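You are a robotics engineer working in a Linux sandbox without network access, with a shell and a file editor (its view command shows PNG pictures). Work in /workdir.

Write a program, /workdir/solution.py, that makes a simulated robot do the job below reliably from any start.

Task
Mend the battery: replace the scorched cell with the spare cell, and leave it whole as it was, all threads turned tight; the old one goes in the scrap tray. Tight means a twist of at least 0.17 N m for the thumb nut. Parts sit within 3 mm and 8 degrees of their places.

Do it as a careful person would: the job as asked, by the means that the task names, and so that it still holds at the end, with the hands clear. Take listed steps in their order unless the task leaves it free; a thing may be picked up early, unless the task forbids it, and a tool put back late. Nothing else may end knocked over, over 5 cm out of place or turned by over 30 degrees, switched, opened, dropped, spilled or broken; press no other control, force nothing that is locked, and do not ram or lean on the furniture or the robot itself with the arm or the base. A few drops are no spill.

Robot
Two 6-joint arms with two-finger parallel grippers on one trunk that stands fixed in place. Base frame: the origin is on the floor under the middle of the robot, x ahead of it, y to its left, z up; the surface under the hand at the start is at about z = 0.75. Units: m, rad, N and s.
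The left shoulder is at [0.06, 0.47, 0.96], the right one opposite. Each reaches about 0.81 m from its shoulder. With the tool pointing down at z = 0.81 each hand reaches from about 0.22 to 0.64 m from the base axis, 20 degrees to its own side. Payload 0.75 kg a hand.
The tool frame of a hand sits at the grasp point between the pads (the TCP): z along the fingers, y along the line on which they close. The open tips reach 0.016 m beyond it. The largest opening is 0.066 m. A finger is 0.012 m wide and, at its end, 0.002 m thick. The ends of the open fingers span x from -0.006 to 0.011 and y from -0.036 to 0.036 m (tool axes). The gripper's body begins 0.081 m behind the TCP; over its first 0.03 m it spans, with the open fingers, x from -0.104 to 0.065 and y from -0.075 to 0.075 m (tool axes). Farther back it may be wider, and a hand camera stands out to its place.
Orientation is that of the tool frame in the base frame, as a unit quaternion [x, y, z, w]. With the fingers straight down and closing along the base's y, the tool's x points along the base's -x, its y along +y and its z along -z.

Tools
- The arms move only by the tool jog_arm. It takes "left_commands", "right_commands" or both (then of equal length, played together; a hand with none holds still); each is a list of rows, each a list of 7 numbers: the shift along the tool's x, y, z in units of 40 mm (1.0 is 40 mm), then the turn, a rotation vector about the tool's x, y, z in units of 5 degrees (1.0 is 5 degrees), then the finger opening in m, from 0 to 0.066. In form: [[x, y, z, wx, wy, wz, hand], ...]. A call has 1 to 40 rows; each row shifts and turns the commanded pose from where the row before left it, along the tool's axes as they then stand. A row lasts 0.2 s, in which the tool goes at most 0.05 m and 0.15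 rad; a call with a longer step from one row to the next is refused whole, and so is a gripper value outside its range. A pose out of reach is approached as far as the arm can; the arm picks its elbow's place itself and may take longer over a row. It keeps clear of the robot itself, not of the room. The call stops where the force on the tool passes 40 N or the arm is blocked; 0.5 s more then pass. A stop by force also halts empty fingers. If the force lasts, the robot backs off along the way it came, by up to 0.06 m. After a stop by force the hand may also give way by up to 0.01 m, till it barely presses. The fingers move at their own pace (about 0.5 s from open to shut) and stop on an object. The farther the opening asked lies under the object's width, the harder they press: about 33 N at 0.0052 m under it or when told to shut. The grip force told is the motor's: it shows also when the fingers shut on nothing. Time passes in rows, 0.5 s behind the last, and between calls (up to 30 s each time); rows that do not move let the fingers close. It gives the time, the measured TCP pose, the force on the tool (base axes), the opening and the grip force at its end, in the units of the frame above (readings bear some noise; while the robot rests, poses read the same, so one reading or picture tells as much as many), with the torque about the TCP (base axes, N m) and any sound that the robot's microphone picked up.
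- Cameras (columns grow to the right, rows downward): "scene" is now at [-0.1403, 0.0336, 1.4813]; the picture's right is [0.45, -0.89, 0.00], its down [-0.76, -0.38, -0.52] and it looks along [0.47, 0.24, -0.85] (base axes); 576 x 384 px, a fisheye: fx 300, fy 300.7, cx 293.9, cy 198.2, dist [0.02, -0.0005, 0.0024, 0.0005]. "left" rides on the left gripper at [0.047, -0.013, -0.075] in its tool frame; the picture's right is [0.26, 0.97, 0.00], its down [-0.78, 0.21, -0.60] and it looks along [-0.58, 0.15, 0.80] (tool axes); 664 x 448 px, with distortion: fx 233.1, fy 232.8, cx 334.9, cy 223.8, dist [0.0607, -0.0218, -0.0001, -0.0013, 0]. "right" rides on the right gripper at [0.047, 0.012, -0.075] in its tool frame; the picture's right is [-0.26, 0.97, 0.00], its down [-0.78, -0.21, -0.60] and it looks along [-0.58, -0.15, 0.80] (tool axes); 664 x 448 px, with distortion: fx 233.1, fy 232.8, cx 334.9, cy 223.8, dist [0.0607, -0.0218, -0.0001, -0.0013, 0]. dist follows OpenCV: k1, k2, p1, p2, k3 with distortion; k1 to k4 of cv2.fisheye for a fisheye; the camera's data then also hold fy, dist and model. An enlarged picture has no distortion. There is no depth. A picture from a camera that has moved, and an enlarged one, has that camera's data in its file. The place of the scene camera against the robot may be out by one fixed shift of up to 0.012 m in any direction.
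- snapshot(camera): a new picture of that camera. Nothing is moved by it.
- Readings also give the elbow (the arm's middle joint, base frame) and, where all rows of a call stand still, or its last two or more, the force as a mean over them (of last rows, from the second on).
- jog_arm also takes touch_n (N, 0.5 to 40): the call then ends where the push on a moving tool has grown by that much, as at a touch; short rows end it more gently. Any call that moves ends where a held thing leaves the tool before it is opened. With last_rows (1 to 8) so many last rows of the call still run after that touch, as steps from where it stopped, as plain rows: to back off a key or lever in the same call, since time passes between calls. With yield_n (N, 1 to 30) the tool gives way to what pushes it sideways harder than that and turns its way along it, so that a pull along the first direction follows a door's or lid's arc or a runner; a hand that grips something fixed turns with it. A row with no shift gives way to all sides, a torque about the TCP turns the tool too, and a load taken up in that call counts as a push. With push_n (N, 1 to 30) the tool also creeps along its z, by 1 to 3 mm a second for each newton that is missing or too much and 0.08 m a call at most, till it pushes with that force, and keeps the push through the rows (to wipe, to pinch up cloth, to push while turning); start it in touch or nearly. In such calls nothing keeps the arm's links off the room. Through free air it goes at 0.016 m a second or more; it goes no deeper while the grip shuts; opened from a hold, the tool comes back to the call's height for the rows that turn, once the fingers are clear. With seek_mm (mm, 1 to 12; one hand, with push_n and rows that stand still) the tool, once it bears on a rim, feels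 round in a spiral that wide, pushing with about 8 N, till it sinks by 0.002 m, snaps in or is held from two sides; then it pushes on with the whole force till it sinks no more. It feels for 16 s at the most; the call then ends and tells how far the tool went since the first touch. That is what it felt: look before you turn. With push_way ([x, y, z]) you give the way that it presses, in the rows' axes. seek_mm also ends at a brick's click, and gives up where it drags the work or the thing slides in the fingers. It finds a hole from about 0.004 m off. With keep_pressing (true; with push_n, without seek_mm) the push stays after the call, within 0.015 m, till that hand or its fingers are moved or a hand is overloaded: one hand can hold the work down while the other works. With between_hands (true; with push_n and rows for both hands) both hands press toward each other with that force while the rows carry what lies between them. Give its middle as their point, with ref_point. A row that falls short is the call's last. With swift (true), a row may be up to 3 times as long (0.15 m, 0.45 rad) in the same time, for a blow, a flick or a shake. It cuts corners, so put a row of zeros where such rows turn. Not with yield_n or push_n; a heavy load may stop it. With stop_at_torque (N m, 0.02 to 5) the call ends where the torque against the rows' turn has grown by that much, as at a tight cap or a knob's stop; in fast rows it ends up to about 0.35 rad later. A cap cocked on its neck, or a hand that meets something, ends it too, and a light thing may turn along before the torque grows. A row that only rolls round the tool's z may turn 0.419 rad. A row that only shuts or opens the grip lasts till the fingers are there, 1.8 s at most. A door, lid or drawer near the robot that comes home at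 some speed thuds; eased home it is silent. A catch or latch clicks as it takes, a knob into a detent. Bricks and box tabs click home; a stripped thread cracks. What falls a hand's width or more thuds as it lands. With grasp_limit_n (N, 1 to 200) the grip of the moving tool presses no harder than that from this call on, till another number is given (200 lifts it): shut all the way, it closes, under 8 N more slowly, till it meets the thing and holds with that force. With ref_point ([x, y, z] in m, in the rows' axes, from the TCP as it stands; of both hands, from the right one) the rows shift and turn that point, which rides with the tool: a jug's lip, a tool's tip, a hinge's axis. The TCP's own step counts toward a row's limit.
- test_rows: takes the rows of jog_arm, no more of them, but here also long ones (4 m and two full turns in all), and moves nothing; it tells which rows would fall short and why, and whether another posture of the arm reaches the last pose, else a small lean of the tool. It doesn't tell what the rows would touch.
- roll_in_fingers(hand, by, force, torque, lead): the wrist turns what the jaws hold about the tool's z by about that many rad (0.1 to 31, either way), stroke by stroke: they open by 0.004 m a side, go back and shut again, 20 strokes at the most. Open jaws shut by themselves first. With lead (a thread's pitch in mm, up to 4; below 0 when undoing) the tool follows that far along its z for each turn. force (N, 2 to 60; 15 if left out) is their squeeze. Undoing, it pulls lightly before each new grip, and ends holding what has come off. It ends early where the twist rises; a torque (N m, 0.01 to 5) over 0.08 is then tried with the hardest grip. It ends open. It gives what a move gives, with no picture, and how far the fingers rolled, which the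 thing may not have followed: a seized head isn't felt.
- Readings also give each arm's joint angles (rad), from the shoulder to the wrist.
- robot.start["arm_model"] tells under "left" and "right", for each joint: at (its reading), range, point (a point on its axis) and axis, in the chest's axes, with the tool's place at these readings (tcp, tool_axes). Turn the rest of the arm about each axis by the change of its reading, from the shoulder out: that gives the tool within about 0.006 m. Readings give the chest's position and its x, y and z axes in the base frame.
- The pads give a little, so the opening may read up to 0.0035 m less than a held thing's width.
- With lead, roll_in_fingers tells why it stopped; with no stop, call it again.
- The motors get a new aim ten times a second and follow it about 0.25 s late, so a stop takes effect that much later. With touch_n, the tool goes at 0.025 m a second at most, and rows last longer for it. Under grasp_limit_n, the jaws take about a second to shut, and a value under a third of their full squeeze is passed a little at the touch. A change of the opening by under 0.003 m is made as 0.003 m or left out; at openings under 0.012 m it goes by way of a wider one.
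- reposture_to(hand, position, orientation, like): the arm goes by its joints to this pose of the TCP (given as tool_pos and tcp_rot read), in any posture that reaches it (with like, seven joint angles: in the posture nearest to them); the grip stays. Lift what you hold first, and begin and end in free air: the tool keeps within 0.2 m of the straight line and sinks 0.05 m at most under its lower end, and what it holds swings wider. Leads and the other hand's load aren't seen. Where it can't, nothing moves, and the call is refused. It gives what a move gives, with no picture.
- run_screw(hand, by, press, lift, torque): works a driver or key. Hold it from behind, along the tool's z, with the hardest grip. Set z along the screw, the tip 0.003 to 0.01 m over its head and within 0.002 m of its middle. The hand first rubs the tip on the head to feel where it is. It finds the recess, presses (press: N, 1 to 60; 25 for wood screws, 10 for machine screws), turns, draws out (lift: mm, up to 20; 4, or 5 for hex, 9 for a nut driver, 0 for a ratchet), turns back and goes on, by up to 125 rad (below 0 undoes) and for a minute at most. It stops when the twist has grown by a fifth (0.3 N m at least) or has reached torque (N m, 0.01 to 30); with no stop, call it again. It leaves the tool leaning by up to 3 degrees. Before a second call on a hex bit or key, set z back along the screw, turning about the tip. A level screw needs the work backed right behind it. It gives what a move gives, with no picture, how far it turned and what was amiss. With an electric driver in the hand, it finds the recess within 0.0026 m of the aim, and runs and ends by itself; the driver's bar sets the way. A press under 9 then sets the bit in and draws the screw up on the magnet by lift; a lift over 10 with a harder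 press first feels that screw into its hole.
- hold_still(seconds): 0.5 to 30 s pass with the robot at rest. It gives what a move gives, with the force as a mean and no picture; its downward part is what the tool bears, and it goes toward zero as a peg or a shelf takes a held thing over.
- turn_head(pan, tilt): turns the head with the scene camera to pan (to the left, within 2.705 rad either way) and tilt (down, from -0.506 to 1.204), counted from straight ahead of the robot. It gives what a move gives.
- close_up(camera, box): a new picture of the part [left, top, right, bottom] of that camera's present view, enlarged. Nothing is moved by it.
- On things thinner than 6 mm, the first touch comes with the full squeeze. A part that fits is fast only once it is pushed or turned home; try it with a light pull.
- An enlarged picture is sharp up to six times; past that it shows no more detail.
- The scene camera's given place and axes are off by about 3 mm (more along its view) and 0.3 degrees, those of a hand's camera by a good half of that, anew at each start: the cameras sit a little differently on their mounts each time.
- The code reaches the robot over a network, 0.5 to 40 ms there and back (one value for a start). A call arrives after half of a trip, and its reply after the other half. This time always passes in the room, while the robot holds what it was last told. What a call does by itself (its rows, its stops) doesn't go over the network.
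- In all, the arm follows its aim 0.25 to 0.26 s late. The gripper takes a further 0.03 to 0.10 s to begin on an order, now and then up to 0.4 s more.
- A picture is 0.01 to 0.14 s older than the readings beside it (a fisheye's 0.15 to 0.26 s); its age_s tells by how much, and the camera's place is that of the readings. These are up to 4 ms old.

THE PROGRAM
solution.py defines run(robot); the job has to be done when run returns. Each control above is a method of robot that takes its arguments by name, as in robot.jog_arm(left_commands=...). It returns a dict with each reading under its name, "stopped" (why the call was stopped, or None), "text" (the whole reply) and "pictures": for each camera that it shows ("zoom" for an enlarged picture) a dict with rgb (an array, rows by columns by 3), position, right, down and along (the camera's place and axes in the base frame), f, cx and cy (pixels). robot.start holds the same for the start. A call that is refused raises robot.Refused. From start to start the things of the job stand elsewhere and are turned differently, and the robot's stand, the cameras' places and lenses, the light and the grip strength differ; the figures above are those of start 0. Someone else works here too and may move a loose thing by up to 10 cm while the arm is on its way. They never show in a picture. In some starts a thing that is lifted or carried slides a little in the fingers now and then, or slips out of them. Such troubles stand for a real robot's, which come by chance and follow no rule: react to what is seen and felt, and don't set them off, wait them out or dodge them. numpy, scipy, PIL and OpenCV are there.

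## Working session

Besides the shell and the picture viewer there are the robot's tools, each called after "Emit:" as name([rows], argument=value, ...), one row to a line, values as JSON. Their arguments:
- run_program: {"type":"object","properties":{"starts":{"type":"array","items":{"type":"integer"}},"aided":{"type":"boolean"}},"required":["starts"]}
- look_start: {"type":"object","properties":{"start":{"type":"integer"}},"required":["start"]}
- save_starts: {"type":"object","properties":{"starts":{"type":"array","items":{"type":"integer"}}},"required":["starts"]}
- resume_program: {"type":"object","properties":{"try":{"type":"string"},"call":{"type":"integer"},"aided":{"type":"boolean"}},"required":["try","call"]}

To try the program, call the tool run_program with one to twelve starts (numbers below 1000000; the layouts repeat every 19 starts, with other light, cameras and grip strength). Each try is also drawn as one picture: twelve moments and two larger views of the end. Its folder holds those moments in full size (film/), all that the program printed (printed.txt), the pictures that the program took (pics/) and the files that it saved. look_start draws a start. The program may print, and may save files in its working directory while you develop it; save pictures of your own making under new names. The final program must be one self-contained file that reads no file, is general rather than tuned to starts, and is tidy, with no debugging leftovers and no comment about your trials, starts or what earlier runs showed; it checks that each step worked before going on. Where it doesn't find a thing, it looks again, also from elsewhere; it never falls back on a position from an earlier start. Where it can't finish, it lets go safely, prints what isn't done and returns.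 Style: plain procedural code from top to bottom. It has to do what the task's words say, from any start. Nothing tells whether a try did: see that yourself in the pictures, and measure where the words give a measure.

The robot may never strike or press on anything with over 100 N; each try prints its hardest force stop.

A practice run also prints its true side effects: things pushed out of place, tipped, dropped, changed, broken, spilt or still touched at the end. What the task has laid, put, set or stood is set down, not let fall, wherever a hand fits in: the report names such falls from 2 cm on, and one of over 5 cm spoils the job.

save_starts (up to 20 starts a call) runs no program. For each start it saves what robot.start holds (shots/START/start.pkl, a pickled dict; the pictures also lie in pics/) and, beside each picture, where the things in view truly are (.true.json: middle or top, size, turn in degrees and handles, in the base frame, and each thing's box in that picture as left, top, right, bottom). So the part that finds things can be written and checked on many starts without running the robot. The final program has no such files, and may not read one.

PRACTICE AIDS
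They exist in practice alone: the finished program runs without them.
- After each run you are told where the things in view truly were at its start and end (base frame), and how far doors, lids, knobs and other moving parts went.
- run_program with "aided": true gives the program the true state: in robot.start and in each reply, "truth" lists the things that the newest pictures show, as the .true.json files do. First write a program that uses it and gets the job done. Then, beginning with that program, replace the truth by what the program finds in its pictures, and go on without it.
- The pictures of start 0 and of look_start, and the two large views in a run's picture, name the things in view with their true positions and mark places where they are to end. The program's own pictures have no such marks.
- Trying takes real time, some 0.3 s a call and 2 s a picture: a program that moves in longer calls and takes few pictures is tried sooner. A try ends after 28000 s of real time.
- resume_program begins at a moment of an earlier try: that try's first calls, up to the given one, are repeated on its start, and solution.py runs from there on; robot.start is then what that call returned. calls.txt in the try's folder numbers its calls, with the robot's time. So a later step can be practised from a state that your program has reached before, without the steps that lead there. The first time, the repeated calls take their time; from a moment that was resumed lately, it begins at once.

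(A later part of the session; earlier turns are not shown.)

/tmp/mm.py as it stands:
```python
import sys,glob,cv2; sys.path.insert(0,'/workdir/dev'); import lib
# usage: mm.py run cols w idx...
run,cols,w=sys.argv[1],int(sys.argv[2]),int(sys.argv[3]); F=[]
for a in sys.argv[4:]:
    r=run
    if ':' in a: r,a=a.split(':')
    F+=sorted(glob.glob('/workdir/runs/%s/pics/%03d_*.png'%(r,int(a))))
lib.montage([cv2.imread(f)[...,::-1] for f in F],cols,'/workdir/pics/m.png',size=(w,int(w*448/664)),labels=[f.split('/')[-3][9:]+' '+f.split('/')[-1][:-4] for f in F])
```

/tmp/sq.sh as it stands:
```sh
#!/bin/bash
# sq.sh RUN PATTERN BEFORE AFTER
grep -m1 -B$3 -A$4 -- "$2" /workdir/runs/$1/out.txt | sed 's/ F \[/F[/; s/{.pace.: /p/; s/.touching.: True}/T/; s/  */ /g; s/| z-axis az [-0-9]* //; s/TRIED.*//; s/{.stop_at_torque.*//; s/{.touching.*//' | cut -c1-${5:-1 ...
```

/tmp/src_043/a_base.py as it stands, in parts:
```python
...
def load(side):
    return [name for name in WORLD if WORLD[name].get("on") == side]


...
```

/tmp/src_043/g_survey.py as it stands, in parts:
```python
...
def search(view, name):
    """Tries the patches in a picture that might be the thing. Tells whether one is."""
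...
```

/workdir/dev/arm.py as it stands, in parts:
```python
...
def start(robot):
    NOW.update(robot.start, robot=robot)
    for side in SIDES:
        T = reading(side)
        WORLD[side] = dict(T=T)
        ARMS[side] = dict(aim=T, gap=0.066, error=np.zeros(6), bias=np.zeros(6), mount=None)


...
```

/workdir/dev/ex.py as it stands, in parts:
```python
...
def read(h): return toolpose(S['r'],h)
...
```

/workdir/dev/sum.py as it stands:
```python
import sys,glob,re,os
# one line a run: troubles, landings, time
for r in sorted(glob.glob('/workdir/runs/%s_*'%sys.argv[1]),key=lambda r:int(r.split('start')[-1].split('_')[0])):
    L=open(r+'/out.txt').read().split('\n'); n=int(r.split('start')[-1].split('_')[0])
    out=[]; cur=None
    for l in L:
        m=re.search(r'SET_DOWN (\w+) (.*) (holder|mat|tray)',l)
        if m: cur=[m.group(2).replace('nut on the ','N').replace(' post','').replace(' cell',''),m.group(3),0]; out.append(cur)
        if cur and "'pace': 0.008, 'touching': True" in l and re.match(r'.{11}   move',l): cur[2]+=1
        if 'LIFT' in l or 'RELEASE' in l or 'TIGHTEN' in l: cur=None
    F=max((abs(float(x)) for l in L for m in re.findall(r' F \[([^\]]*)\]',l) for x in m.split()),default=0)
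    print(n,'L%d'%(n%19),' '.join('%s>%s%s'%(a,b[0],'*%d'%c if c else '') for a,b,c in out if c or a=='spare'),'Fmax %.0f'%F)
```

Emit:
run_program(starts=[300,312,313,314,315,316,317,318,319,320,321,322])

```text
start 300: the program ran to its end; ended at 687 s after 588 calls; force stops 0; side effects: none; picture: runs/044_start300/film.png
truly, at the start (base frame, m): spare cell middle [0.451, -0.023, 0.759], turned -91.0 degrees; contact board middle [0.35, -0.16, 0.842], turned -90.0 degrees; pack cover middle [0.35, -0.16, 0.837], turned -90.0 degrees; thumb nut middle [0.35, -0.072, 0.848], turned -90.0 degrees; thumb nut middle [0.35, -0.248, 0.848], turned -90.0 degrees; scrap top [0.252, 0.208, 0.754], turned -76.0 degrees; scrap tray middle [0.252, 0.208, 0.764], turned -76.0 degrees; battery pack holder middle [0.35, -0.16, 0.801], turned -90.0 degrees; motor power cord middle [0.513, 0.192, 0.758]; barrel power plug middle [0.52, -0.003, 0.761], turned -125.0 degrees; repair board middle [0.33, -0.13, 0.76], turned -90.0 degrees; barrel power jack middle [0.546, -0.021, 0.76], turned -125.0 degrees; red spare wire middle [0.579, -0.016, 0.759]; orange extension wire middle [0.584, -0.017, 0.76]; brown extension wire middle [0.585, -0.019, 0.76]; table tennis ball middle [0.587, -0.23, 0.816], turned -90.0 degrees
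truly, at the end (base frame, m): lithium cell middle [0.351, -0.099, 0.798], turned -89.0 degrees; lithium cell middle [0.352, -0.137, 0.798], turned -89.0 degrees; spare cell middle [0.352, -0.175, 0.798], turned 83.0 degrees; lithium cell middle [0.353, -0.213, 0.798], turned -89.0 degrees; contact board middle [0.352, -0.156, 0.842], turned -89.0 degrees; pack cover middle [0.352, -0.156, 0.837], turned -89.0 degrees; thumb nut middle [0.351, -0.068, 0.848], turned -2.0 degrees; thumb nut middle [0.353, -0.244, 0.848], turned -3.0 degrees; scorched cell middle [0.252, 0.206, 0.763], turned 14.0 degrees; scrap top [0.252, 0.208, 0.754], turned -76.0 degrees; scrap tray middle [0.252, 0.208, 0.764], turned -76.0 degrees; battery pack leaflet middle [0.28, -0.592, 0.883], turned -90.0 degrees; battery pack holder middle [0.352, -0.156, 0.801], turned -89.0 degrees; repair board middle [0.33, -0.129, 0.76], turned -90.0 degrees; table tennis ball middle [0.587, -0.23, 0.816], turned -90.0 degrees; motor power cord middle [0.513, 0.192, 0.758]
truly, parts that move: bench power switch turns from -10 (shut) to 10 (open) degrees: 10 at the start, 10 to 10 on the way, 10 at the end; motor shaft turns from 0 (shut) to 360 (open) degrees: 0 at the start, 0 to 0 on the way, 0 at the end

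start 312: the program ran to its end; ended at 664 s after 545 calls; force stops 0; side effects: none; picture: runs/044_start312/film.png
truly, at the start (base frame, m): lithium cell middle [0.4, 0.047, 0.798], turned -90.0 degrees; lithium cell middle [0.4, 0.009, 0.798], turned -90.0 degrees; spare cell middle [0.317, 0.079, 0.788], turned 47.0 degrees; lithium cell middle [0.4, -0.067, 0.798], turned -90.0 degrees; contact board middle [0.4, -0.01, 0.842], turned -90.0 degrees; pack cover middle [0.4, -0.01, 0.837], turned -90.0 degrees; thumb nut middle [0.4, 0.078, 0.848], turned -90.0 degrees; thumb nut middle [0.4, -0.098, 0.848], turned -90.0 degrees; scorched cell middle [0.4, -0.029, 0.798], turned -90.0 degrees; scrap top [0.331, 0.344, 0.754], turned -78.0 degrees; battery pack holder middle [0.4, -0.01, 0.801], turned -90.0 degrees; repair board middle [0.38, 0.02, 0.76], turned -90.0 degrees; scrap tray middle [0.331, 0.344, 0.764], turned -78.0 degrees; table tennis ball middle [0.637, -0.08, 0.816], turned -90.0 degrees; small plastic cup middle [0.637, -0.08, 0.774], turned -90.0 degrees; motor power cord middle [0.563, 0.342, 0.758]
truly, at the end (base frame, m): contact board middle [0.4, -0.008, 0.842], turned -89.0 degrees; pack cover middle [0.401, -0.008, 0.837], turned -89.0 degrees; thumb nut middle [0.4, 0.079, 0.848], turned 13.0 degrees; thumb nut middle [0.402, -0.097, 0.848], turned -74.0 degrees; scorched cell middle [0.331, 0.343, 0.763], turned 13.0 degrees; scrap top [0.332, 0.344, 0.754], turned -78.0 degrees; battery pack leaflet middle [0.394, -0.467, 0.883], turned -91.0 degrees; scrap tray middle [0.332, 0.344, 0.764], turned -78.0 degrees

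start 313: the program ran to its end; ended at 793 s after 663 calls; force stops 0; side effects: none; picture: runs/044_start313/film.png
truly, at the start (base frame, m): lithium cell middle [0.4, -0.041, 0.798], turned -90.0 degrees; spare cell middle [0.265, 0.065, 0.759], turned 91.0 degrees; lithium cell middle [0.4, -0.117, 0.798], turned -90.0 degrees; contact board middle [0.4, -0.06, 0.842], turned -90.0 degrees; pack cover middle [0.4, -0.06, 0.837], turned -90.0 degrees; thumb nut middle [0.4, 0.028, 0.848], turned -90.0 degrees; thumb nut middle [0.4, -0.148, 0.848], turned -90.0 degrees; scorched cell middle [0.4, -0.079, 0.798], turned -90.0 degrees; scrap top [0.366, 0.267, 0.754], turned -91.0 degrees; battery pack holder middle [0.4, -0.06, 0.801], turned -90.0 degrees; scrap tray middle [0.366, 0.267, 0.764], turned -91.0 degrees; repair board middle [0.38, -0.03, 0.76], turned -90.0 degrees; barrel power plug middle [0.57, 0.097, 0.761], turned -124.0 degrees; barrel power jack middle [0.596, 0.079, 0.76], turned -124.0 degrees; motor power cord middle [0.563, 0.292, 0.758]; taped wire joint middle [0.591, 0.046, 0.755], turned -104.0 degrees
truly, at the end (base frame, m): contact board middle [0.399, -0.061, 0.842], turned -93.0 degrees; pack cover middle [0.399, -0.061, 0.837], turned -93.0 degrees; thumb nut middle [0.402, 0.028, 0.848], turned 34.0 degrees; thumb nut middle [0.395, -0.148, 0.848], turned -102.0 degrees; scorched cell middle [0.366, 0.267, 0.763], turned 178.0 degrees; scrap top [0.367, 0.267, 0.754], turned -91.0 degrees; battery pack leaflet middle [0.376, -0.497, 0.883], turned -94.0 degrees; scrap tray middle [0.367, 0.267, 0.764], turned -91.0 degrees; battery pack holder middle [0.399, -0.06, 0.801], turned -92.0 degrees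; motor power cord middle [0.563, 0.292, 0.758]
Trouble: the nut on the black post has been moved.

start 314: the program ran to its end; ended at 1261 s after 831 calls; force stops 0; side effects: none; picture: runs/044_start314/film.png
truly, at the start (base frame, m): lithium cell middle [0.45, -0.053, 0.798], turned -90.0 degrees; spare cell middle [0.464, 0.154, 0.759], turned 180.0 degrees; lithium cell middle [0.45, -0.167, 0.798], turned -90.0 degrees; contact board middle [0.45, -0.11, 0.842], turned -90.0 degrees; pack cover middle [0.45, -0.11, 0.837], turned -90.0 degrees; thumb nut middle [0.45, -0.022, 0.848], turned -90.0 degrees; thumb nut middle [0.45, -0.198, 0.848], turned -90.0 degrees; scorched cell middle [0.45, -0.129, 0.798], turned -90.0 degrees; scrap top [0.403, 0.262, 0.754], turned -96.0 degrees; battery pack holder middle [0.45, -0.11, 0.801], turned -90.0 degrees; repair board middle [0.43, -0.08, 0.76], turned -90.0 degrees; table tennis ball middle [0.687, -0.18, 0.816], turned -90.0 degrees; battery pack leaflet middle [0.442, -0.525, 0.883], turned -92.0 degrees; scrap tray middle [0.403, 0.262, 0.764], turned -96.0 degrees; small plastic cup middle [0.687, -0.18, 0.774], turned -90.0 degrees; yellow link wire middle [0.681, -0.094, 0.755]
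truly, at the end (base frame, m): lithium cell middle [0.444, -0.044, 0.798], turned -89.0 degrees; lithium cell middle [0.444, -0.081, 0.798], turned -90.0 degrees; spare cell middle [0.445, -0.119, 0.798], turned -78.0 degrees; lithium cell middle [0.445, -0.158, 0.798], turned -90.0 degrees; contact board middle [0.444, -0.1, 0.842], turned -90.0 degrees; pack cover middle [0.445, -0.1, 0.837], turned -90.0 degrees; thumb nut middle [0.444, -0.012, 0.848], turned -74.0 degrees; thumb nut middle [0.445, -0.188, 0.848], turned 173.0 degrees; scorched cell middle [0.401, 0.26, 0.763], turned 173.0 degrees; scrap top [0.403, 0.262, 0.754], turned -96.0 degrees; battery pack leaflet middle [0.442, -0.525, 0.883], turned -92.0 degrees; scrap tray middle [0.403, 0.262, 0.764], turned -96.0 degrees; battery pack holder middle [0.445, -0.1, 0.801], turned -90.0 degrees; repair board middle [0.435, -0.077, 0.76], turned -90.0 degrees
Trouble: the right arm was stopped in row 7 (right hand): the held thing left the tool; the commanded pose is now the measured one.

start 315: the program ran to its end; ended at 657 s after 571 calls; force stops 0; side effects: none; picture: runs/044_start315/film.png
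truly, at the start (base frame, m): lithium cell middle [0.45, -0.103, 0.798], turned -90.0 degrees; lithium cell middle [0.45, -0.141, 0.798], turned -90.0 degrees; spare cell middle [0.383, -0.206, 0.788], turned 141.0 degrees; lithium cell middle [0.45, -0.217, 0.798], turned -90.0 degrees; contact board middle [0.45, -0.16, 0.842], turned -90.0 degrees; pack cover middle [0.45, -0.16, 0.837], turned -90.0 degrees; thumb nut middle [0.45, -0.072, 0.848], turned -90.0 degrees; thumb nut middle [0.45, -0.248, 0.848], turned -90.0 degrees; scorched cell middle [0.45, -0.179, 0.798], turned -90.0 degrees; scrap top [0.423, 0.178, 0.754], turned -82.0 degrees; scrap tray middle [0.423, 0.178, 0.764], turned -82.0 degrees; battery pack holder middle [0.45, -0.16, 0.801], turned -90.0 degrees; repair board middle [0.43, -0.13, 0.76], turned -90.0 degrees; barrel power plug middle [0.62, -0.003, 0.761], turned -124.0 degrees; motor power cord middle [0.613, 0.192, 0.758]; barrel power jack middle [0.646, -0.021, 0.76], turned -124.0 degrees
truly, at the end (base frame, m): lithium cell middle [0.449, -0.14, 0.798], turned -89.0 degrees; spare cell middle [0.45, -0.178, 0.798], turned 157.0 degrees; lithium cell middle [0.45, -0.216, 0.798], turned -89.0 degrees; contact board middle [0.45, -0.159, 0.842], turned -89.0 degrees; pack cover middle [0.449, -0.159, 0.837], turned -89.0 degrees; thumb nut middle [0.447, -0.071, 0.848], turned 22.0 degrees; thumb nut middle [0.451, -0.247, 0.848], turned 121.0 degrees; scorched cell middle [0.424, 0.174, 0.763], turned 7.0 degrees; scrap top [0.423, 0.178, 0.754], turned -82.0 degrees; battery pack holder middle [0.449, -0.159, 0.801], turned -89.0 degrees; scrap tray middle [0.423, 0.178, 0.764], turned -82.0 degrees; battery pack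 leaflet middle [0.44, -0.619, 0.883], turned -97.0 degrees; repair board middle [0.431, -0.129, 0.76], turned -90.0 degrees
Trouble: the right arm was stopped in row 5 (right hand): the held thing left the tool; the commanded pose is now the measured one.

start 316: the program ran to its end; ended at 696 s after 586 calls; force stops 0; side effects: none; picture: runs/044_start316/film.png
truly, at the start (base frame, m): spare cell middle [0.448, 0.082, 0.761], turned -96.0 degrees; contact board middle [0.35, -0.11, 0.842], turned -90.0 degrees; pack cover middle [0.35, -0.11, 0.837], turned -90.0 degrees; thumb nut middle [0.35, -0.022, 0.848], turned -90.0 degrees; thumb nut middle [0.35, -0.198, 0.848], turned -90.0 degrees; scrap top [0.319, 0.231, 0.754], turned -57.0 degrees; scrap tray middle [0.319, 0.231, 0.764], turned -57.0 degrees; motor power cord middle [0.513, 0.242, 0.758]; battery pack holder middle [0.35, -0.11, 0.801], turned -90.0 degrees; repair board middle [0.33, -0.08, 0.76], turned -90.0 degrees; table tennis ball middle [0.587, -0.18, 0.816], turned -90.0 degrees; small plastic cup middle [0.587, -0.18, 0.774], turned -90.0 degrees; bench power switch middle [0.525, 0.45, 0.781], turned to 10.0 degrees (shut -10.0, open 10.0); yellow link wire middle [0.581, -0.094, 0.755]; white return wire middle [0.588, -0.073, 0.754]; battery pack leaflet middle [0.32, -0.527, 0.883], turned -82.0 degrees
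truly, at the end (base frame, m): lithium cell middle [0.347, -0.051, 0.798], turned -89.0 degrees; lithium cell middle [0.348, -0.089, 0.798], turned -89.0 degrees; spare cell middle [0.349, -0.126, 0.798], turned -174.0 degrees; contact board middle [0.349, -0.108, 0.842], turned -89.0 degrees; pack cover middle [0.348, -0.108, 0.837], turned -89.0 degrees; thumb nut middle [0.347, -0.019, 0.848], turned 16.0 degrees; thumb nut middle [0.349, -0.195, 0.848], turned 27.0 degrees; scorched cell middle [0.324, 0.233, 0.763], turned -148.0 degrees; scrap top [0.327, 0.233, 0.754], turned -57.0 degrees; battery pack leaflet middle [0.32, -0.527, 0.883], turned -82.0 degrees; scrap tray middle [0.327, 0.233, 0.764], turned -57.0 degrees; battery pack holder middle [0.348, -0.107, 0.801], turned -89.0 degrees; repair board middle [0.331, -0.078, 0.76], turned -90.0 degrees; motor power cord middle [0.513, 0.242, 0.758]; table tennis ball middle [0.587, -0.18, 0.816], turned -90.0 degrees
truly, parts that move: bench power switch turns from -10 (shut) to 10 (open) degrees: 10 at the start, 10 to 10 on the way, 10 at the end

start 317: the program ran to its end; ended at 671 s after 603 calls; force stops 0; side effects: none; picture: runs/044_start317/film.png
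truly, at the start (base frame, m): spare cell middle [0.432, -0.04, 0.788], turned -29.0 degrees; contact board middle [0.4, -0.21, 0.842], turned -90.0 degrees; pack cover middle [0.4, -0.21, 0.837], turned -90.0 degrees; thumb nut middle [0.4, -0.122, 0.848], turned -90.0 degrees; thumb nut middle [0.4, -0.298, 0.848], turned -90.0 degrees; scrap top [0.398, 0.142, 0.754], turned -85.0 degrees; scrap tray middle [0.398, 0.142, 0.764], turned -85.0 degrees; battery pack holder middle [0.4, -0.21, 0.801], turned -90.0 degrees; motor power cord middle [0.563, 0.142, 0.758]; repair board middle [0.38, -0.18, 0.76], turned -90.0 degrees; barrel power plug middle [0.57, -0.053, 0.761], turned -124.0 degrees; red spare wire middle [0.63, -0.066, 0.759]; orange extension wire middle [0.634, -0.067, 0.76]; table tennis ball middle [0.637, -0.28, 0.816], turned -90.0 degrees; small plastic cup middle [0.637, -0.28, 0.774], turned -90.0 degrees; wire coupler middle [0.694, -0.052, 0.753], turned -173.0 degrees
truly, at the end (base frame, m): spare cell middle [0.404, -0.228, 0.798], turned 12.0 degrees; lithium cell middle [0.404, -0.265, 0.798], turned -89.0 degrees; contact board middle [0.403, -0.209, 0.842], turned -89.0 degrees; pack cover middle [0.403, -0.208, 0.837], turned -88.0 degrees; thumb nut middle [0.4, -0.121, 0.848], turned -163.0 degrees; thumb nut middle [0.405, -0.297, 0.848], turned 129.0 degrees; scorched cell middle [0.397, 0.139, 0.763], turned 5.0 degrees; scrap top [0.398, 0.142, 0.754], turned -85.0 degrees; battery pack holder middle [0.403, -0.209, 0.801], turned -89.0 degrees; repair board middle [0.381, -0.179, 0.76], turned -90.0 degrees; battery pack leaflet middle [0.384, -0.613, 0.883], turned -93.0 degrees; scrap tray middle [0.398, 0.142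, 0.764], turned -85.0 degrees
truly, parts that move: bench power switch turns from -10 (shut) to 10 (open) degrees: 10 at the start, 10 to 10 on the way, 10 at the end

start 318: the program ran to its end; ended at 662 s after 578 calls; force stops 0; side effects: none; picture: runs/044_start318/film.png
truly, at the start (base frame, m): lithium cell middle [0.4, -0.103, 0.798], turned -90.0 degrees; lithium cell middle [0.4, -0.141, 0.798], turned -90.0 degrees; spare cell middle [0.366, -0.012, 0.788], turned 66.0 degrees; lithium cell middle [0.4, -0.217, 0.798], turned -90.0 degrees; contact board middle [0.4, -0.16, 0.842], turned -90.0 degrees; pack cover middle [0.4, -0.16, 0.837], turned -90.0 degrees; thumb nut middle [0.4, -0.072, 0.848], turned -90.0 degrees; thumb nut middle [0.4, -0.248, 0.848], turned -90.0 degrees; scorched cell middle [0.4, -0.179, 0.798], turned -90.0 degrees; scrap top [0.352, 0.167, 0.754], turned -69.0 degrees; battery pack holder middle [0.4, -0.16, 0.801], turned -90.0 degrees; scrap tray middle [0.352, 0.167, 0.764], turned -69.0 degrees; repair board middle [0.38, -0.13, 0.76], turned -90.0 degrees; table tennis ball middle [0.637, -0.23, 0.816], turned -90.0 degrees; small plastic cup middle [0.637, -0.23, 0.774], turned -90.0 degrees; barrel power plug middle [0.57, -0.003, 0.761], turned -124.0 degrees
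truly, at the end (base frame, m): spare cell middle [0.402, -0.18, 0.798], turned 96.0 degrees; lithium cell middle [0.404, -0.217, 0.798], turned -88.0 degrees; contact board middle [0.402, -0.161, 0.842], turned -88.0 degrees; pack cover middle [0.402, -0.16, 0.837], turned -88.0 degrees; thumb nut middle [0.399, -0.072, 0.848], turned 7.0 degrees; thumb nut middle [0.405, -0.248, 0.848], turned -157.0 degrees; scorched cell middle [0.348, 0.164, 0.763], turned -158.0 degrees; scrap top [0.352, 0.167, 0.754], turned -69.0 degrees; scrap tray middle [0.352, 0.167, 0.764], turned -69.0 degrees; battery pack holder middle [0.402, -0.16, 0.801], turned -88.0 degrees; battery pack leaflet middle [0.365, -0.625, 0.883], turned -88.0 degrees; repair board middle [0.381, -0.13, 0.76], turned -90.0 degrees
truly, parts that move: bench power switch turns from -10 (shut) to 10 (open) degrees: 10 at the start, 10 to 10 on the way, 10 at the end

start 319: the program ran to its end; ended at 724 s after 613 calls; force stops 0; side effects: none; picture: runs/044_start319/film.png
truly, at the start (base frame, m): spare cell middle [0.451, -0.023, 0.759], turned -91.0 degrees; contact board middle [0.35, -0.16, 0.842], turned -90.0 degrees; pack cover middle [0.35, -0.16, 0.837], turned -90.0 degrees; thumb nut middle [0.35, -0.072, 0.848], turned -90.0 degrees; thumb nut middle [0.35, -0.248, 0.848], turned -90.0 degrees; scrap top [0.252, 0.208, 0.754], turned -76.0 degrees; battery pack holder middle [0.35, -0.16, 0.801], turned -90.0 degrees; repair board middle [0.33, -0.13, 0.76], turned -90.0 degrees; table tennis ball middle [0.587, -0.23, 0.816], turned -90.0 degrees; barrel power plug middle [0.52, -0.003, 0.761], turned -125.0 degrees; scrap tray middle [0.252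, 0.208, 0.764], turned -76.0 degrees; small plastic cup middle [0.587, -0.23, 0.774], turned -90.0 degrees; barrel power jack middle [0.546, -0.021, 0.76], turned -125.0 degrees; motor power cord middle [0.513, 0.192, 0.758]; yellow link wire middle [0.581, -0.144, 0.755]; taped wire joint middle [0.541, -0.054, 0.755], turned -104.0 degrees
truly, at the end (base frame, m): lithium cell middle [0.348, -0.103, 0.798], turned -88.0 degrees; lithium cell middle [0.349, -0.141, 0.798], turned -88.0 degrees; spare cell middle [0.35, -0.178, 0.798], turned 64.0 degrees; lithium cell middle [0.351, -0.216, 0.798], turned -88.0 degrees; contact board middle [0.35, -0.16, 0.842], turned -88.0 degrees; pack cover middle [0.35, -0.16, 0.837], turned -88.0 degrees; thumb nut middle [0.347, -0.072, 0.848], turned 14.0 degrees; thumb nut middle [0.352, -0.247, 0.848], turned 180.0 degrees; scorched cell middle [0.254, 0.21, 0.763], turned 14.0 degrees; scrap top [0.252, 0.208, 0.754], turned -76.0 degrees; scrap tray middle [0.252, 0.208, 0.764], turned -76.0 degrees; battery pack leaflet middle [0.28, -0.592, 0.883], turned -90.0 degrees; battery pack holder middle [0.349, -0.159, 0.801], turned -88.0 degrees; repair board middle [0.331, -0.129, 0.76], turned -90.0 degrees; motor power cord middle [0.513, 0.192, 0.758]; motor power adapter middle [0.597, 0.394, 0.799], turned -90.0 degrees
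truly, parts that move: bench power switch turns from -10 (shut) to 10 (open) degrees: 10 at the start, 10 to 10 on the way, 10 at the end; run button slides from 0 (shut) to 1 (open) mm: -0 at the start, -0 to -0 on the way, -0 at the end; motor shaft turns from 0 (shut) to 360 (open) degrees: 0 at the start, 0 to 0 on the way, 0 at the end

start 320: the program ran to its end; ended at 660 s after 569 calls; force stops 0; side effects: none; picture: runs/044_start320/film.png
truly, at the start (base frame, m): lithium cell middle [0.45, -0.103, 0.798], turned -90.0 degrees; lithium cell middle [0.45, -0.141, 0.798], turned -90.0 degrees; spare cell middle [0.461, 0.045, 0.788], turned -17.0 degrees; lithium cell middle [0.45, -0.217, 0.798], turned -90.0 degrees; contact board middle [0.45, -0.16, 0.842], turned -90.0 degrees; pack cover middle [0.45, -0.16, 0.837], turned -90.0 degrees; thumb nut middle [0.45, -0.072, 0.848], turned -90.0 degrees; thumb nut middle [0.45, -0.248, 0.848], turned -90.0 degrees; scorched cell middle [0.45, -0.179, 0.798], turned -90.0 degrees; scrap top [0.393, 0.189, 0.754], turned -73.0 degrees; scrap tray middle [0.393, 0.189, 0.764], turned -73.0 degrees; repair board middle [0.43, -0.13, 0.76], turned -90.0 degrees; battery pack holder middle [0.45, -0.16, 0.801], turned -90.0 degrees; motor power cord middle [0.613, 0.192, 0.758]; barrel power plug middle [0.62, -0.003, 0.761], turned -124.0 degrees; barrel power jack middle [0.646, -0.021, 0.76], turned -124.0 degrees
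truly, at the end (base frame, m): lithium cell middle [0.45, -0.141, 0.798], turned -89.0 degrees; spare cell middle [0.451, -0.179, 0.798], turned 33.0 degrees; lithium cell middle [0.451, -0.217, 0.798], turned -89.0 degrees; contact board middle [0.45, -0.161, 0.842], turned -89.0 degrees; pack cover middle [0.45, -0.161, 0.837], turned -89.0 degrees; thumb nut middle [0.448, -0.072, 0.848], turned 15.0 degrees; thumb nut middle [0.452, -0.248, 0.848], turned -157.0 degrees; scorched cell middle [0.389, 0.204, 0.763], turned -162.0 degrees; scrap top [0.393, 0.189, 0.754], turned -73.0 degrees; scrap tray middle [0.393, 0.189, 0.764], turned -73.0 degrees; battery pack leaflet middle [0.411, -0.592, 0.883], turned -94.0 degrees; battery pack holder middle [0.45, -0.16, 0.801], turned -89.0 degrees; repair board middle [0.431, -0.13, 0.76], turned -90.0 degrees
truly, parts that move: motor shaft turns from 0 (shut) to 360 (open) degrees: 0 at the start, 0 to 0 on the way, 0 at the end

start 321: the program ran to its end; ended at 1285 s after 942 calls; force stops 0; side effects: none; picture: runs/044_start321/film.png
truly, at the start (base frame, m): lithium cell middle [0.5, -0.091, 0.798], turned -90.0 degrees; spare cell middle [0.39, 0.052, 0.782], turned -13.0 degrees; lithium cell middle [0.5, -0.167, 0.798], turned -90.0 degrees; contact board middle [0.5, -0.11, 0.842], turned -90.0 degrees; pack cover middle [0.5, -0.11, 0.837], turned -90.0 degrees; thumb nut middle [0.5, -0.022, 0.848], turned -90.0 degrees; thumb nut middle [0.5, -0.198, 0.848], turned -90.0 degrees; scorched cell middle [0.5, -0.129, 0.798], turned -90.0 degrees; scrap top [0.476, 0.214, 0.754], turned -79.0 degrees; scrap tray middle [0.476, 0.214, 0.764], turned -79.0 degrees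; battery pack holder middle [0.5, -0.11, 0.801], turned -90.0 degrees; repair board middle [0.48, -0.08, 0.76], turned -90.0 degrees
truly, at the end (base frame, m): lithium cell middle [0.497, -0.083, 0.798], turned -88.0 degrees; spare cell middle [0.498, -0.122, 0.798], turned 15.0 degrees; lithium cell middle [0.499, -0.159, 0.798], turned -89.0 degrees; contact board middle [0.497, -0.102, 0.842], turned -88.0 degrees; pack cover middle [0.497, -0.102, 0.837], turned -88.0 degrees; thumb nut middle [0.494, -0.014, 0.848], turned -106.0 degrees; thumb nut middle [0.5, -0.19, 0.848], turned 120.0 degrees; scorched cell middle [0.472, 0.213, 0.763], turned 11.0 degrees; scrap top [0.476, 0.214, 0.754], turned -79.0 degrees; battery pack leaflet middle [0.484, -0.579, 0.883], turned -91.0 degrees; scrap tray middle [0.476, 0.214, 0.764], turned -79.0 degrees

start 322: the program ran to its end; ended at 1142 s after 750 calls; force stops 0; side effects: none; picture: runs/044_start322/film.png
truly, at the start (base frame, m): lithium cell middle [0.45, -0.053, 0.798], turned -90.0 degrees; lithium cell middle [0.45, -0.091, 0.798], turned -90.0 degrees; spare cell middle [0.389, 0.035, 0.788], turned 174.0 degrees; lithium cell middle [0.45, -0.167, 0.798], turned -90.0 degrees; contact board middle [0.45, -0.11, 0.842], turned -90.0 degrees; pack cover middle [0.45, -0.11, 0.837], turned -90.0 degrees; thumb nut middle [0.45, -0.022, 0.848], turned -90.0 degrees; thumb nut middle [0.45, -0.198, 0.848], turned -90.0 degrees; scorched cell middle [0.45, -0.129, 0.798], turned -90.0 degrees; scrap top [0.453, 0.251, 0.754], turned -86.0 degrees; scrap tray middle [0.453, 0.251, 0.764], turned -86.0 degrees; repair board middle [0.43, -0.08, 0.76], turned -90.0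 degrees; battery pack holder middle [0.45, -0.11, 0.801], turned -90.0 degrees; barrel power plug middle [0.62, 0.047, 0.761], turned -124.0 degrees; motor power cord middle [0.613, 0.242, 0.758]; barrel power jack middle [0.646, 0.029, 0.76], turned -124.0 degrees
truly, at the end (base frame, m): spare cell middle [0.447, -0.123, 0.798], turned -162.0 degrees; lithium cell middle [0.447, -0.161, 0.798], turned -90.0 degrees; contact board middle [0.447, -0.104, 0.842], turned -89.0 degrees; pack cover middle [0.447, -0.104, 0.837], turned -89.0 degrees; thumb nut middle [0.446, -0.016, 0.848], turned -31.0 degrees; thumb nut middle [0.448, -0.192, 0.848], turned -112.0 degrees; scorched cell middle [0.452, 0.249, 0.763], turned -177.0 degrees; scrap top [0.453, 0.251, 0.754], turned -86.0 degrees; battery pack leaflet middle [0.436, -0.552, 0.883], turned -84.0 degrees; scrap tray middle [0.453, 0.251, 0.764], turned -86.0 degrees; battery pack holder middle [0.447, -0.104, 0.801], turned -89.0 degrees
```

```bash
cd /workdir && python dev/sum.py 044; for s in 314 315; do echo == $s; /tmp/sq.sh 044_start$s "PRINT" 7 14 150; done
```

```text
300 L15 spare>m spare>m spare>h Fmax 16
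312 L8 spare>h*1 Fmax 17
313 L9 spare>m spare>m spare>h*1 Nred>h*1 Fmax 17
314 L10 spare>m spare>m spare>h*1 Fmax 18
315 L11 spare>h Fmax 15
316 L12 spare>m spare>m spare>h Fmax 15
317 L13 spare>h*3 board>h*1 Fmax 19
318 L14 spare>h Fmax 15
319 L15 spare>m spare>m spare>h*1 board>h*1 Fmax 22
320 L16 spare>h*1 Fmax 16
321 L17 board>m*1 spare>h board>h*1 Nred>h*4 Fmax 20
322 L18 spare>h board>h*1 Fmax 21
== 314
 295 458.6 look#70 right d [ 0.2 0.3 0.2 -0. 0.1 -0.1] Nred[ 0.1 0.2 0. 0. -0. 0.5] | mat 109/114 holder 235/270 board 93/111 cover 69/74 Nred 51/55 N
 296 460.8 move right 2 miss [ 0.8 -0.3 0. -0.2 -0.3 -0.2]F[1.8 0. 3.1] Tz -0.02 gap 42.0 p0.008}
 298 460.8 look#71 right d [-0.3 1. -0.2 -0.1 0.1 0.1] Nred[-0.2 -0. 0. 0. -0. 1.2] | mat 70/71 holder 313/474 board 215/223 cover 100/102 Nred 58/60 
 299 462.3 rest right 0.0 moved [ 0.4 -0.5 -0.4] dq [ 0. 0.1 -0. -0.3 0. 0.1] cmd [ 3.3 1.7 13.3] bias [ 0.2 -0.2 -0.7 0.1 0.7 0.2]
 300 463.3 grip right 0F[4.9 4. 0.5] Tz -0.04 gap 24.8
 300 463.3 LIFT board
 301 463.3 STOPPED jog_arm stopped in row 7 (right hand): the held thing left the tool; the commanded pose is now the measured one
 301 465.7 PRINT Trouble: the right arm was stopped in row 7 (right hand): the held thing left the tool; the commanded pose is now the measured one.
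 301 465.7 RECOVER
 302 466.7 grip right 0.015F[1.5 0.6 0.7] Tz -0.03 gap 15.0
 302 466.7 travel right (256.6 -332.3 1090.0 yaw 35 lean -0 q [37 -6 91 -3 97 3])
 303 471.1 move right 5 miss [ 0. -1.5 -5. 0.2 0.1 0.1]F[5.8 5. 2.7] Tz 0.05 gap 15.0 
 305 471.1 guess#72 mat True (423.1 -92.5 756.0 pol 0.0, x az -0.6) mat 246/307 
 305 471.1 guess#73 holder True (435.3 -122.0 756.0 pol 0.0, x az 3.1) holder 567/715 first 8/99 second 9/37 third 0/96 fourth 10/39 
 306 471.1 guess#74 nut on the red post True (369.2 -158.1 756.0 pol 0.0, x az -98.8) Nred 60/60 
 307 471.1 guess#75 nut on the black post True (370.0 -218.3 756.0 pol 0.0, x az 162.5) Nblack 61/61 
 307 471.1 guess#76 tray True (397.6 245.8 750.0 pol 0.0, x az 83.1) tray 46/46 
 308 471.1 guess#77 spare cell True (458.3 138.1 760.1 pol 92.8, x az -64.9) spare 81/143 
 308 471.1 guess#78 board True (435.4 -121.8 831.1 pol 0.1, x az 3.2) board 7/34 cover 92/103 
 308 471.1 PLAN board 41 right from (435.8 -121.8 860.9 yaw 3 lean -10 q [ 47 49 62 -11 63 48]) to mat (296.4 -130.0 779.8 yaw 3 lean -10 q [ 60 42 93
 308 471.1 REACH right board
 308 471.1 travel right (435.8 -121.8 900.9 yaw 3 lean -10 q [ 47 46 59 -10 69 47])
== 315
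 323 362.0 move right 1 miss [ 0.8 0.9 0.3 0.2 -0.1 -0.1]F[ 0.5 -0.8 -1.8] Tz -0.08 gap 41.8 p0.01}
 324 362.9 move right 1 miss [ 0.9 0.8 0.4 0.2 -0.2 -0.1]F[ 4. 4.2 -2.1] Tz 0.01 gap 41.8 p0.01}
 325 363.9 move right 1 miss [ 0.2 0.3 0.4 0.1 -0.1 -0.1]F[ 1.2 1. -1.4] Tz 0.02 gap 41.8 p0.01}
 326 364.8 rest right 0.0 moved [-0.1 -0.4 0. ] dq [-0. 0. -0. 0. 0.2 -0. ] cmd [2.2 2.3 2.2] bias [-0. -0.1 -0.4 -0.2 0.5 0.4]
 327 366.1 grip right 0F[ 1. 0.5 -1.1] Tz 0.04 gap 24.8
 327 366.1 LIFT board
 328 366.1 STOPPED jog_arm stopped in row 5 (right hand): the held thing left the tool; the commanded pose is now the measured one
 328 368.1 PRINT Trouble: the right arm was stopped in row 5 (right hand): the held thing left the tool; the commanded pose is now the measured one.
 328 368.1 RECOVER
 329 369.0 grip right 0.015F[0.5 1.1 1.3] Tz -0.03 gap 15.0
 329 369.0 travel right (256.6 -332.3 1090.0 yaw 35 lean -0 q [ 36 -10 95 1 95 1])
 330 373.2 move right 5 miss [-2.7 0.6 -3.8 0.2 0.1 0.3]F[-0.5 1.2 -6.6] Tz 0.03 gap 15.0 
 332 373.2 guess#90 mat True (427.2 -136.6 756.0 pol 0.0, x az 0.1) mat 256/325 
 332 373.2 guess#91 holder True (449.1 -167.0 756.0 pol 0.0, x az 0.7) holder 662/710 first 90/98 second 31/38 fourth 33/40 spare 90/96 
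 333 373.2 guess#92 nut on the red post True (312.3 -13.0 750.0 pol 0.0, x az -154.0) Nred 61/61 
 334 373.2 guess#93 nut on the black post True (385.0 -44.2 756.0 pol 0.0, x az 165.8) Nblack 60/60 
 334 373.2 guess#94 tray True (418.8 167.7 750.0 pol 0.0, x az 97.5) tray 47/47 
 334 373.2 guess#95 board False (0.0 0.0 9000.0 pol 0.0, x az -0.0) 
 334 373.2 guess#96 board True (299.2 -186.7 749.3 pol 0.7, x az 0.2) board 20/45 cover 123/132 
 334 373.2 PLAN board 1 right from (303.5 -186.9 778.2 yaw 0 lean 9 q [46 40 97 10 50 40]) to holder (453.7 -166.9 859.9 yaw 1 lean 10 q [36 53 54 7 8
 334 373.2 REACH right board
 334 373.2 travel right (303.5 -186.9 818.2 yaw 0 lean 9 q [46 34 96 9 56 41])
```

```bash
cd /workdir && python - <<'E'
import glob,re,numpy as np
for f in sorted(glob.glob('runs/04[024]_*/out.txt')):
    L=open(f).read().split('\n')
    for i,l in enumerate(L):
        m=re.search(r'move (\w+) (\d+) miss \[([^\]]*)\]',l)
        if m and 'touching' not in l:
            v=np.array(m.group(3).split(),float)
            if np.linalg.norm(v[:3])>13: print(f.split('/')[1][:12],l[:11],m.group(1),m.group(2),v[:3],'|',re.sub(' +',' ',L[i-1][11:110]))
        if 'fell short' in l: print(f.split('/')[1][:12],'SHORT',re.sub(' +',' ',L[i-1][:130]))
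E
awk '$2>270 && $2<300' runs/043_start300/calls.txt | tr '\n' ';'
```

```text
232 270.7 s jog_arm;233 271.8 s jog_arm;234 272.9 s jog_arm;235 274.0 s jog_arm;236 274.0 s snapshot;237 274.2 s close_up;238 276.0 s jog_arm;239 276.9 s jog_arm;240 276.9 s snapshot;241 277.0 s close_up;242 278.2 s jog_arm;243 280.0 s jog_arm;244 285.1 s jog_arm;245 285.1 s snapshot;246 285.2 s close_up;247 285.4 s close_up;248 285.5 s close_up;249 285.6 s close_up;250 285.7 s close_up;251 291.9 s jog_arm;252 291.9 s snapshot;253 293.2 s jog_arm;254 293.2 s snapshot;255 295.3 s jog_arm;256 295.3 s snapshot;257 295.6 s close_up;258 296.7 s jog_arm;259 297.6 s jog_arm;260 298.5 s jog_arm;261 299.4 s jog_arm;
```

```bash
cd /workdir && cat > solution.py <<'E'
def run(robot):
    print(robot.start["text"][:1800])
E
awk '$1>=305 && $1<=345' runs/043_start300/calls.txt | tr '\n' ';' | sed 's/ s jog_arm/J/g;s/ s snapshot/S/g;s/ s close_up/z/g'
```

```text
305 367.3S;306 367.3z;307 367.6z;308 367.7z;309 367.8z;310 368.1z;311 396.9J;312 396.9S;313 398.0J;314 398.0S;315 400.0J;316 400.0S;317 400.1z;318 401.2J;319 402.1J;320 403.0J;321 403.9J;322 404.8J;323 405.7J;324 407.6J;325 407.6S;326 407.8z;327 411.1J;328 412.1J;329 416.8J;330 416.8S;331 416.9z;332 417.1z;333 417.2z;334 417.3z;335 417.6z;336 417.8S;337 417.9z;338 417.9z;339 418.2z;340 422.0J;341 425.7J;342 425.7S;343 425.8z;344 426.0z;345 426.1z;
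```

Emit:
resume_program(try="043_start300", call=243)

```text
start 300: the program ran to its end; ended at 280 s after 0 calls; force stops 0; side effects: none; picture: runs/045_start300/film.png
truly, at the start (base frame, m): spare cell middle [0.451, -0.023, 0.759], turned -91.0 degrees; contact board middle [0.35, -0.16, 0.842], turned -90.0 degrees; pack cover middle [0.35, -0.16, 0.837], turned -90.0 degrees; thumb nut middle [0.35, -0.072, 0.848], turned -90.0 degrees; thumb nut middle [0.35, -0.248, 0.848], turned -90.0 degrees; scrap top [0.252, 0.208, 0.754], turned -76.0 degrees; scrap tray middle [0.252, 0.208, 0.764], turned -76.0 degrees; battery pack holder middle [0.35, -0.16, 0.801], turned -90.0 degrees; motor power cord middle [0.513, 0.192, 0.758]; barrel power plug middle [0.52, -0.003, 0.761], turned -125.0 degrees; repair board middle [0.33, -0.13, 0.76], turned -90.0 degrees; barrel power jack middle [0.546, -0.021, 0.76], turned -125.0 degrees; red spare wire middle [0.579, -0.016, 0.759]; orange extension wire middle [0.584, -0.017, 0.76]; brown extension wire middle [0.585, -0.019, 0.76]; table tennis ball middle [0.587, -0.23, 0.816], turned -90.0 degrees
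truly, at the end (base frame, m): lithium cell middle [0.351, -0.103, 0.798], turned -89.0 degrees; lithium cell middle [0.351, -0.141, 0.798], turned -89.0 degrees; spare cell middle [0.451, -0.023, 0.759], turned -91.0 degrees; lithium cell middle [0.352, -0.217, 0.798], turned -89.0 degrees; contact board middle [0.48, -0.167, 0.761], turned -88.0 degrees; pack cover middle [0.48, -0.167, 0.756], turned -88.0 degrees; thumb nut middle [0.285, 0.015, 0.762], turned -92.0 degrees; thumb nut middle [0.279, -0.252, 0.762], turned -169.0 degrees; scorched cell middle [0.346, -0.018, 0.788], turned -94.0 degrees; scrap top [0.252, 0.208, 0.754], turned -76.0 degrees; repair board middle [0.33, -0.129, 0.76], turned -90.0 degrees; battery pack holder middle [0.352, -0.16, 0.801], turned -89.0 degrees; barrel power plug middle [0.52, -0.003, 0.761], turned -125.0 degrees; taped wire joint middle [0.541, -0.054, 0.755], turned -104.0 degrees; barrel power jack middle [0.546, -0.021, 0.76], turned -125.0 degrees; red spare wire middle [0.579, -0.016, 0.759]
time: 280.0
left_tool_pos: [0.2628, 0.3351, 1.0965]
left_tcp_rot: [0.308, 0.951, 0.036, 0.006]
left_contact_force: [-1.0, 0.4, 0.8]
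left_wrist_torque: [0.01, 0.0, 0.04]
left_finger_gap: 0.0659
left_grip_force: 0.0
left_joint angles: [0.646, -0.368, 0.0, 1.824, -0.073, 1.7, 0.01]
left_elbow: [0.018, 0.5019, 1.2611]
right_tool_pos: [0.3391, -0.0166, 0.8228]
right_tcp_rot: [-0.587, 0.809, -0.005, -0.036]
right_contact_force: [1.2, 1.3, -5.0]
right_wrist_torque: [0.12, -0.03, -0.03]
right_finger_gap: 0.0328
right_grip_force: 0.1
right_joint angles: [1.012, 0.834, 0.0, 1.061, 0.017, 1.318, -0.25]
right_elbow: [0.199, -0.2479, 1.1179]
right joints allow a turn about the tool's z of: [3.316, -2.793]
chest position: [-0.0002, -0.0001, 0.9599]
chest axes: [[1.0, 0.0, 0.0], [0.0, 1.0, 0.0], [0.0, 0.0, 1.0]]
head pan, tilt: [0.0, 0.949]
```

```bash
cd /workdir && python - <<'E'
import json,numpy as np
for n in ('257','258','266','270'):
    try: v=json.load(open('runs/043_start300/pics/%s_right.json'%n))
    except Exception as e: continue
    R=np.array([v['right'],v['down'],v['along']]).T; M=np.array([[-0.26,0.97,0],[-0.78,-0.21,-0.6],[-0.58,-0.15,0.8]]).T
    T=R@np.linalg.inv(M); print(n,np.array(v['position'])-T@[0.047,0.012,-0.075],T[:,2],v.get('age_s'))
E
awk '$1>=222 && $1<=244' runs/043_start300/calls.txt | tr '\n' ';' | sed 's/ s jog_arm/J/g;s/ s snapshot/S/g;s/ s close_up/z/g'; ls runs/045_start300; /tmp/sq.sh 044_start300 "SET_DOWN right scorched" 1 16 190
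```

```text
257 [ 0.34186037 -0.00855922  0.84366933] [-0.00154674  0.05563973 -0.99849778] 0.044
258 [ 0.34186037 -0.00855922  0.84356994] [-0.00154674  0.05563973 -0.99843821] 0.037
266 [ 0.34406163 -0.00527062  0.83039536] [-1.23412548e-02 -8.52978454e-04 -9.99958016e-01] 0.017
270 [ 0.34441235 -0.00583404  0.82090698] [-0.00946372  0.00971958 -0.99985805] 0.042
222 260.7J;223 261.6J;224 263.4J;225 263.4S;226 263.6z;227 267.8J;228 267.8S;229 268.0S;230 268.2z;231 269.6J;232 270.7J;233 271.8J;234 272.9J;235 274.0J;236 274.0S;237 274.2z;238 276.0J;239 276.9J;240 276.9S;241 277.0z;242 278.2J;243 280.0J;244 285.1J;calls.txt
film
film.png
printed.txt
solution.py
 217 255.6 look#58 right d [-0.6 3.2 0.8 -0.3 -0.4 -0.2] holder[ 0. 1.4 0. 0. -0. -0.3] board[-0.2 1.8 -0. -0. 0. 0.1] scorched[-0.6 -0.6 2.2 -0.3 0.4 0. ] | mat 39/39 holder 174/197 fourth 
 217 255.6 SET_DOWN right scorched cell mat
 217 255.6 travel right (339.9 -9.5 838.8 yaw 75 lean -1 q [ 58 53 58 2 67 -15])
 218 260.0 move right 5 miss [-1.3 2.4 2.1 0. -0.3 0.1]F[1.5 3.2 2.5] Tz -0.05 gap 16.9 
 219 260.0 look#59 right d [0.4 0.6 0.9 0.4 0.1 0.3] holder[ 0.2 1.1 -0. -0. 0. 0.5] Nred[ 0. 2.9 0. 0. -0. -0.6] scorched[-0.8 -0.1 1.2 0.4 0.9 0.1] | mat 46/46 holder 103/140 Nred 37/37 sp
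 221 260.0 look#60 right d [-0. 0.1 -0.2 -0. -0. 0. ] | mat 46/46 holder 107/144 Nred 37/37 spare 39/39 scorched 114/116
 222 261.6 move right 1 miss [ 0.6 -0.6 -0.5 -0.2 0.1 -0. ]F[1.4 2.7 2.6] Tz -0.02 gap 16.9 p0.01}
 224 261.6 look#61 right d [-0. -0.2 0.2 0.1 -0.1 0. ] scorched[ 0.1 0.1 0. -0.5 -0.5 0.1] | mat 39/40 holder 89/141 first 18/18 Nred 24/25 scorched 106/114
 225 263.0 move right 1 miss [-0.1 -1.7 -1.4 -0.2 0.1 -0.1]F[ -7.8 -10.7 1.5] Tz 0.01 gap 16.9 p0.004, T
 226 263.9 rest right 0.002 moved [0.4 0.5 0. ] dq [-0. -0. 0.1 0. -0.3 -0. ] cmd [ 1.1 -1.5 6.8] bias [ 0.1 0.3 -0.2 -0. -0.1 0. ]
 228 263.9 look#62 right d [-0.1 -0.1 -0. -0.1 0.1 -0. ] scorched[-1.6 -0.9 -0. 1.5 -3.2 -0. ] | mat 35/35 holder 93/144 first 15/15 Nred 21/21 scorched 52/52
 228 263.9 RELEASE right scorched cell
 229 265.1 grip right 0.033F[-2.5 -4.5 0.1] Tz 0.04 gap 32.8
 230 266.6 move right 1 miss [-0.2 -2.2 -0.4 -0.4 -0.1 -0.2]F[-0.5 -0.6 -5.9] Tz 0.02 gap 32.8 p0.01}
 232 266.6 look#63 right d [-0. -0.2 0.1 0.3 0.2 0.1] Nblack[-0. 2.9 0. -0. -0. -0.7] scorched[-0. -2.7 -0. -0. -0. 6. ] | mat 61/74 holder 112/150 first 38/40 Nred 31/31 Nblack 77/77 spare 
 232 266.6 PLAN scorched cell 18 left from (345.2 -5.7 811.0 yaw -120 lean -70 q [-42 66 67 -77 70 129]) to tray (253.7 192.3 773.4 yaw -76 lean 20 q [-61 44 94 11 63 12]) True cpu 0.3
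 232 266.6 REACH left scorched cell
 232 266.6 travel right (256.6 -332.3 1090.0 yaw 35 lean -0 q [ 34 -14 97 2 95 2])
```

```bash
cd /workdir && python /tmp/mm.py 043_start300 4 420 254 255 258 259 266 267 270 271
```

```text
(no output)
```

View /workdir/pics/m.png

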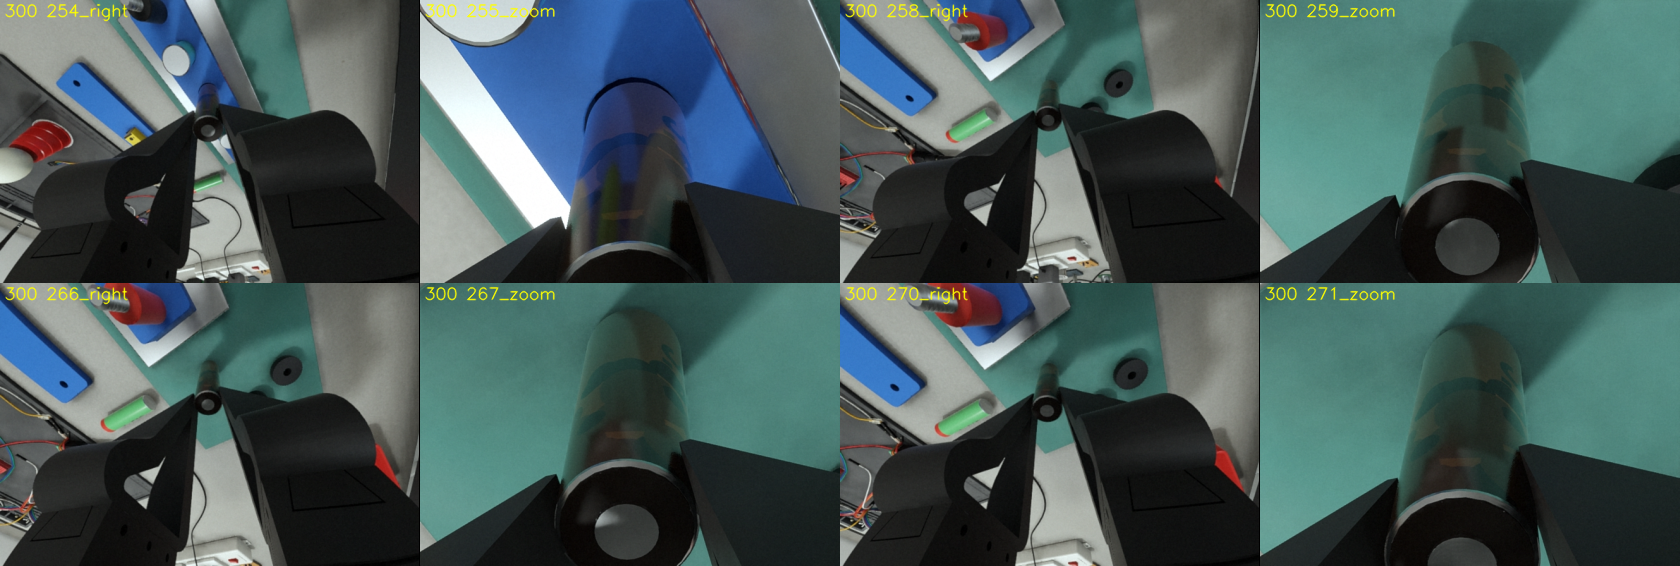

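```bash
cd /workdir && python - <<'E'
import glob,re,numpy as np
B=[];W=[]
for f in sorted(glob.glob('runs/04[024]_*/out.txt')):
    for l in open(f):
        m=re.search(r'bias \[([^\]]*)\]',l)
        if m: B.append(np.array(m.group(1).split(),float)); W.append((f.split('/')[1],l[:11]))
B=np.array(B); print(len(B))
for p in (0,0.1,1,50,99,99.9,100): print(p,np.percentile(B,p,axis=0).round(1))
for k in np.argsort(-np.abs(B).max(1))[:8]: print(W[k],B[k])
E
```

```text
1400
0 [-0.9 -1.4 -2.8 -1.1 -1.3 -1.7]
0.1 [-0.9 -1.3 -2.8 -1.  -1.  -1.7]
1 [-0.7 -1.  -2.1 -0.7 -0.8 -1.5]
50 [-0.   0.  -0.1  0.   0.2 -0.1]
99 [0.5 1.1 1.4 0.6 1.4 0.8]
99.9 [0.6 1.3 2.2 0.9 1.8 1.1]
100 [0.7 1.4 2.9 0.9 1.8 1.3]
('040_start143', ' 625  808.8') [ 0.3 -1.4  2.9 -0.7 -1.3 -0.8]
('042_start119', ' 710  989.1') [ 0.4  0.8 -2.8 -0.7  1.8  0.7]
('042_start119', ' 744 1060.1') [ 0.5  1.1 -2.8 -0.7  1.4  0.9]
('042_start119', ' 719 1011.6') [ 0.3  0.9 -2.7 -0.7  1.6  0.8]
('042_start119', ' 752 1081.6') [ 0.4  1.  -2.5 -0.6  1.1  0.8]
('042_start111', ' 502  582.5') [ 0.3 -1.2  2.5 -0.7 -1.  -0.8]
('042_start119', ' 731 1036.1') [ 0.4  0.9 -2.5 -0.6  1.2  0.7]
('042_start119', ' 678  916.4') [ 0.2  0.7 -2.5 -0.5  1.8  0.7]
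```

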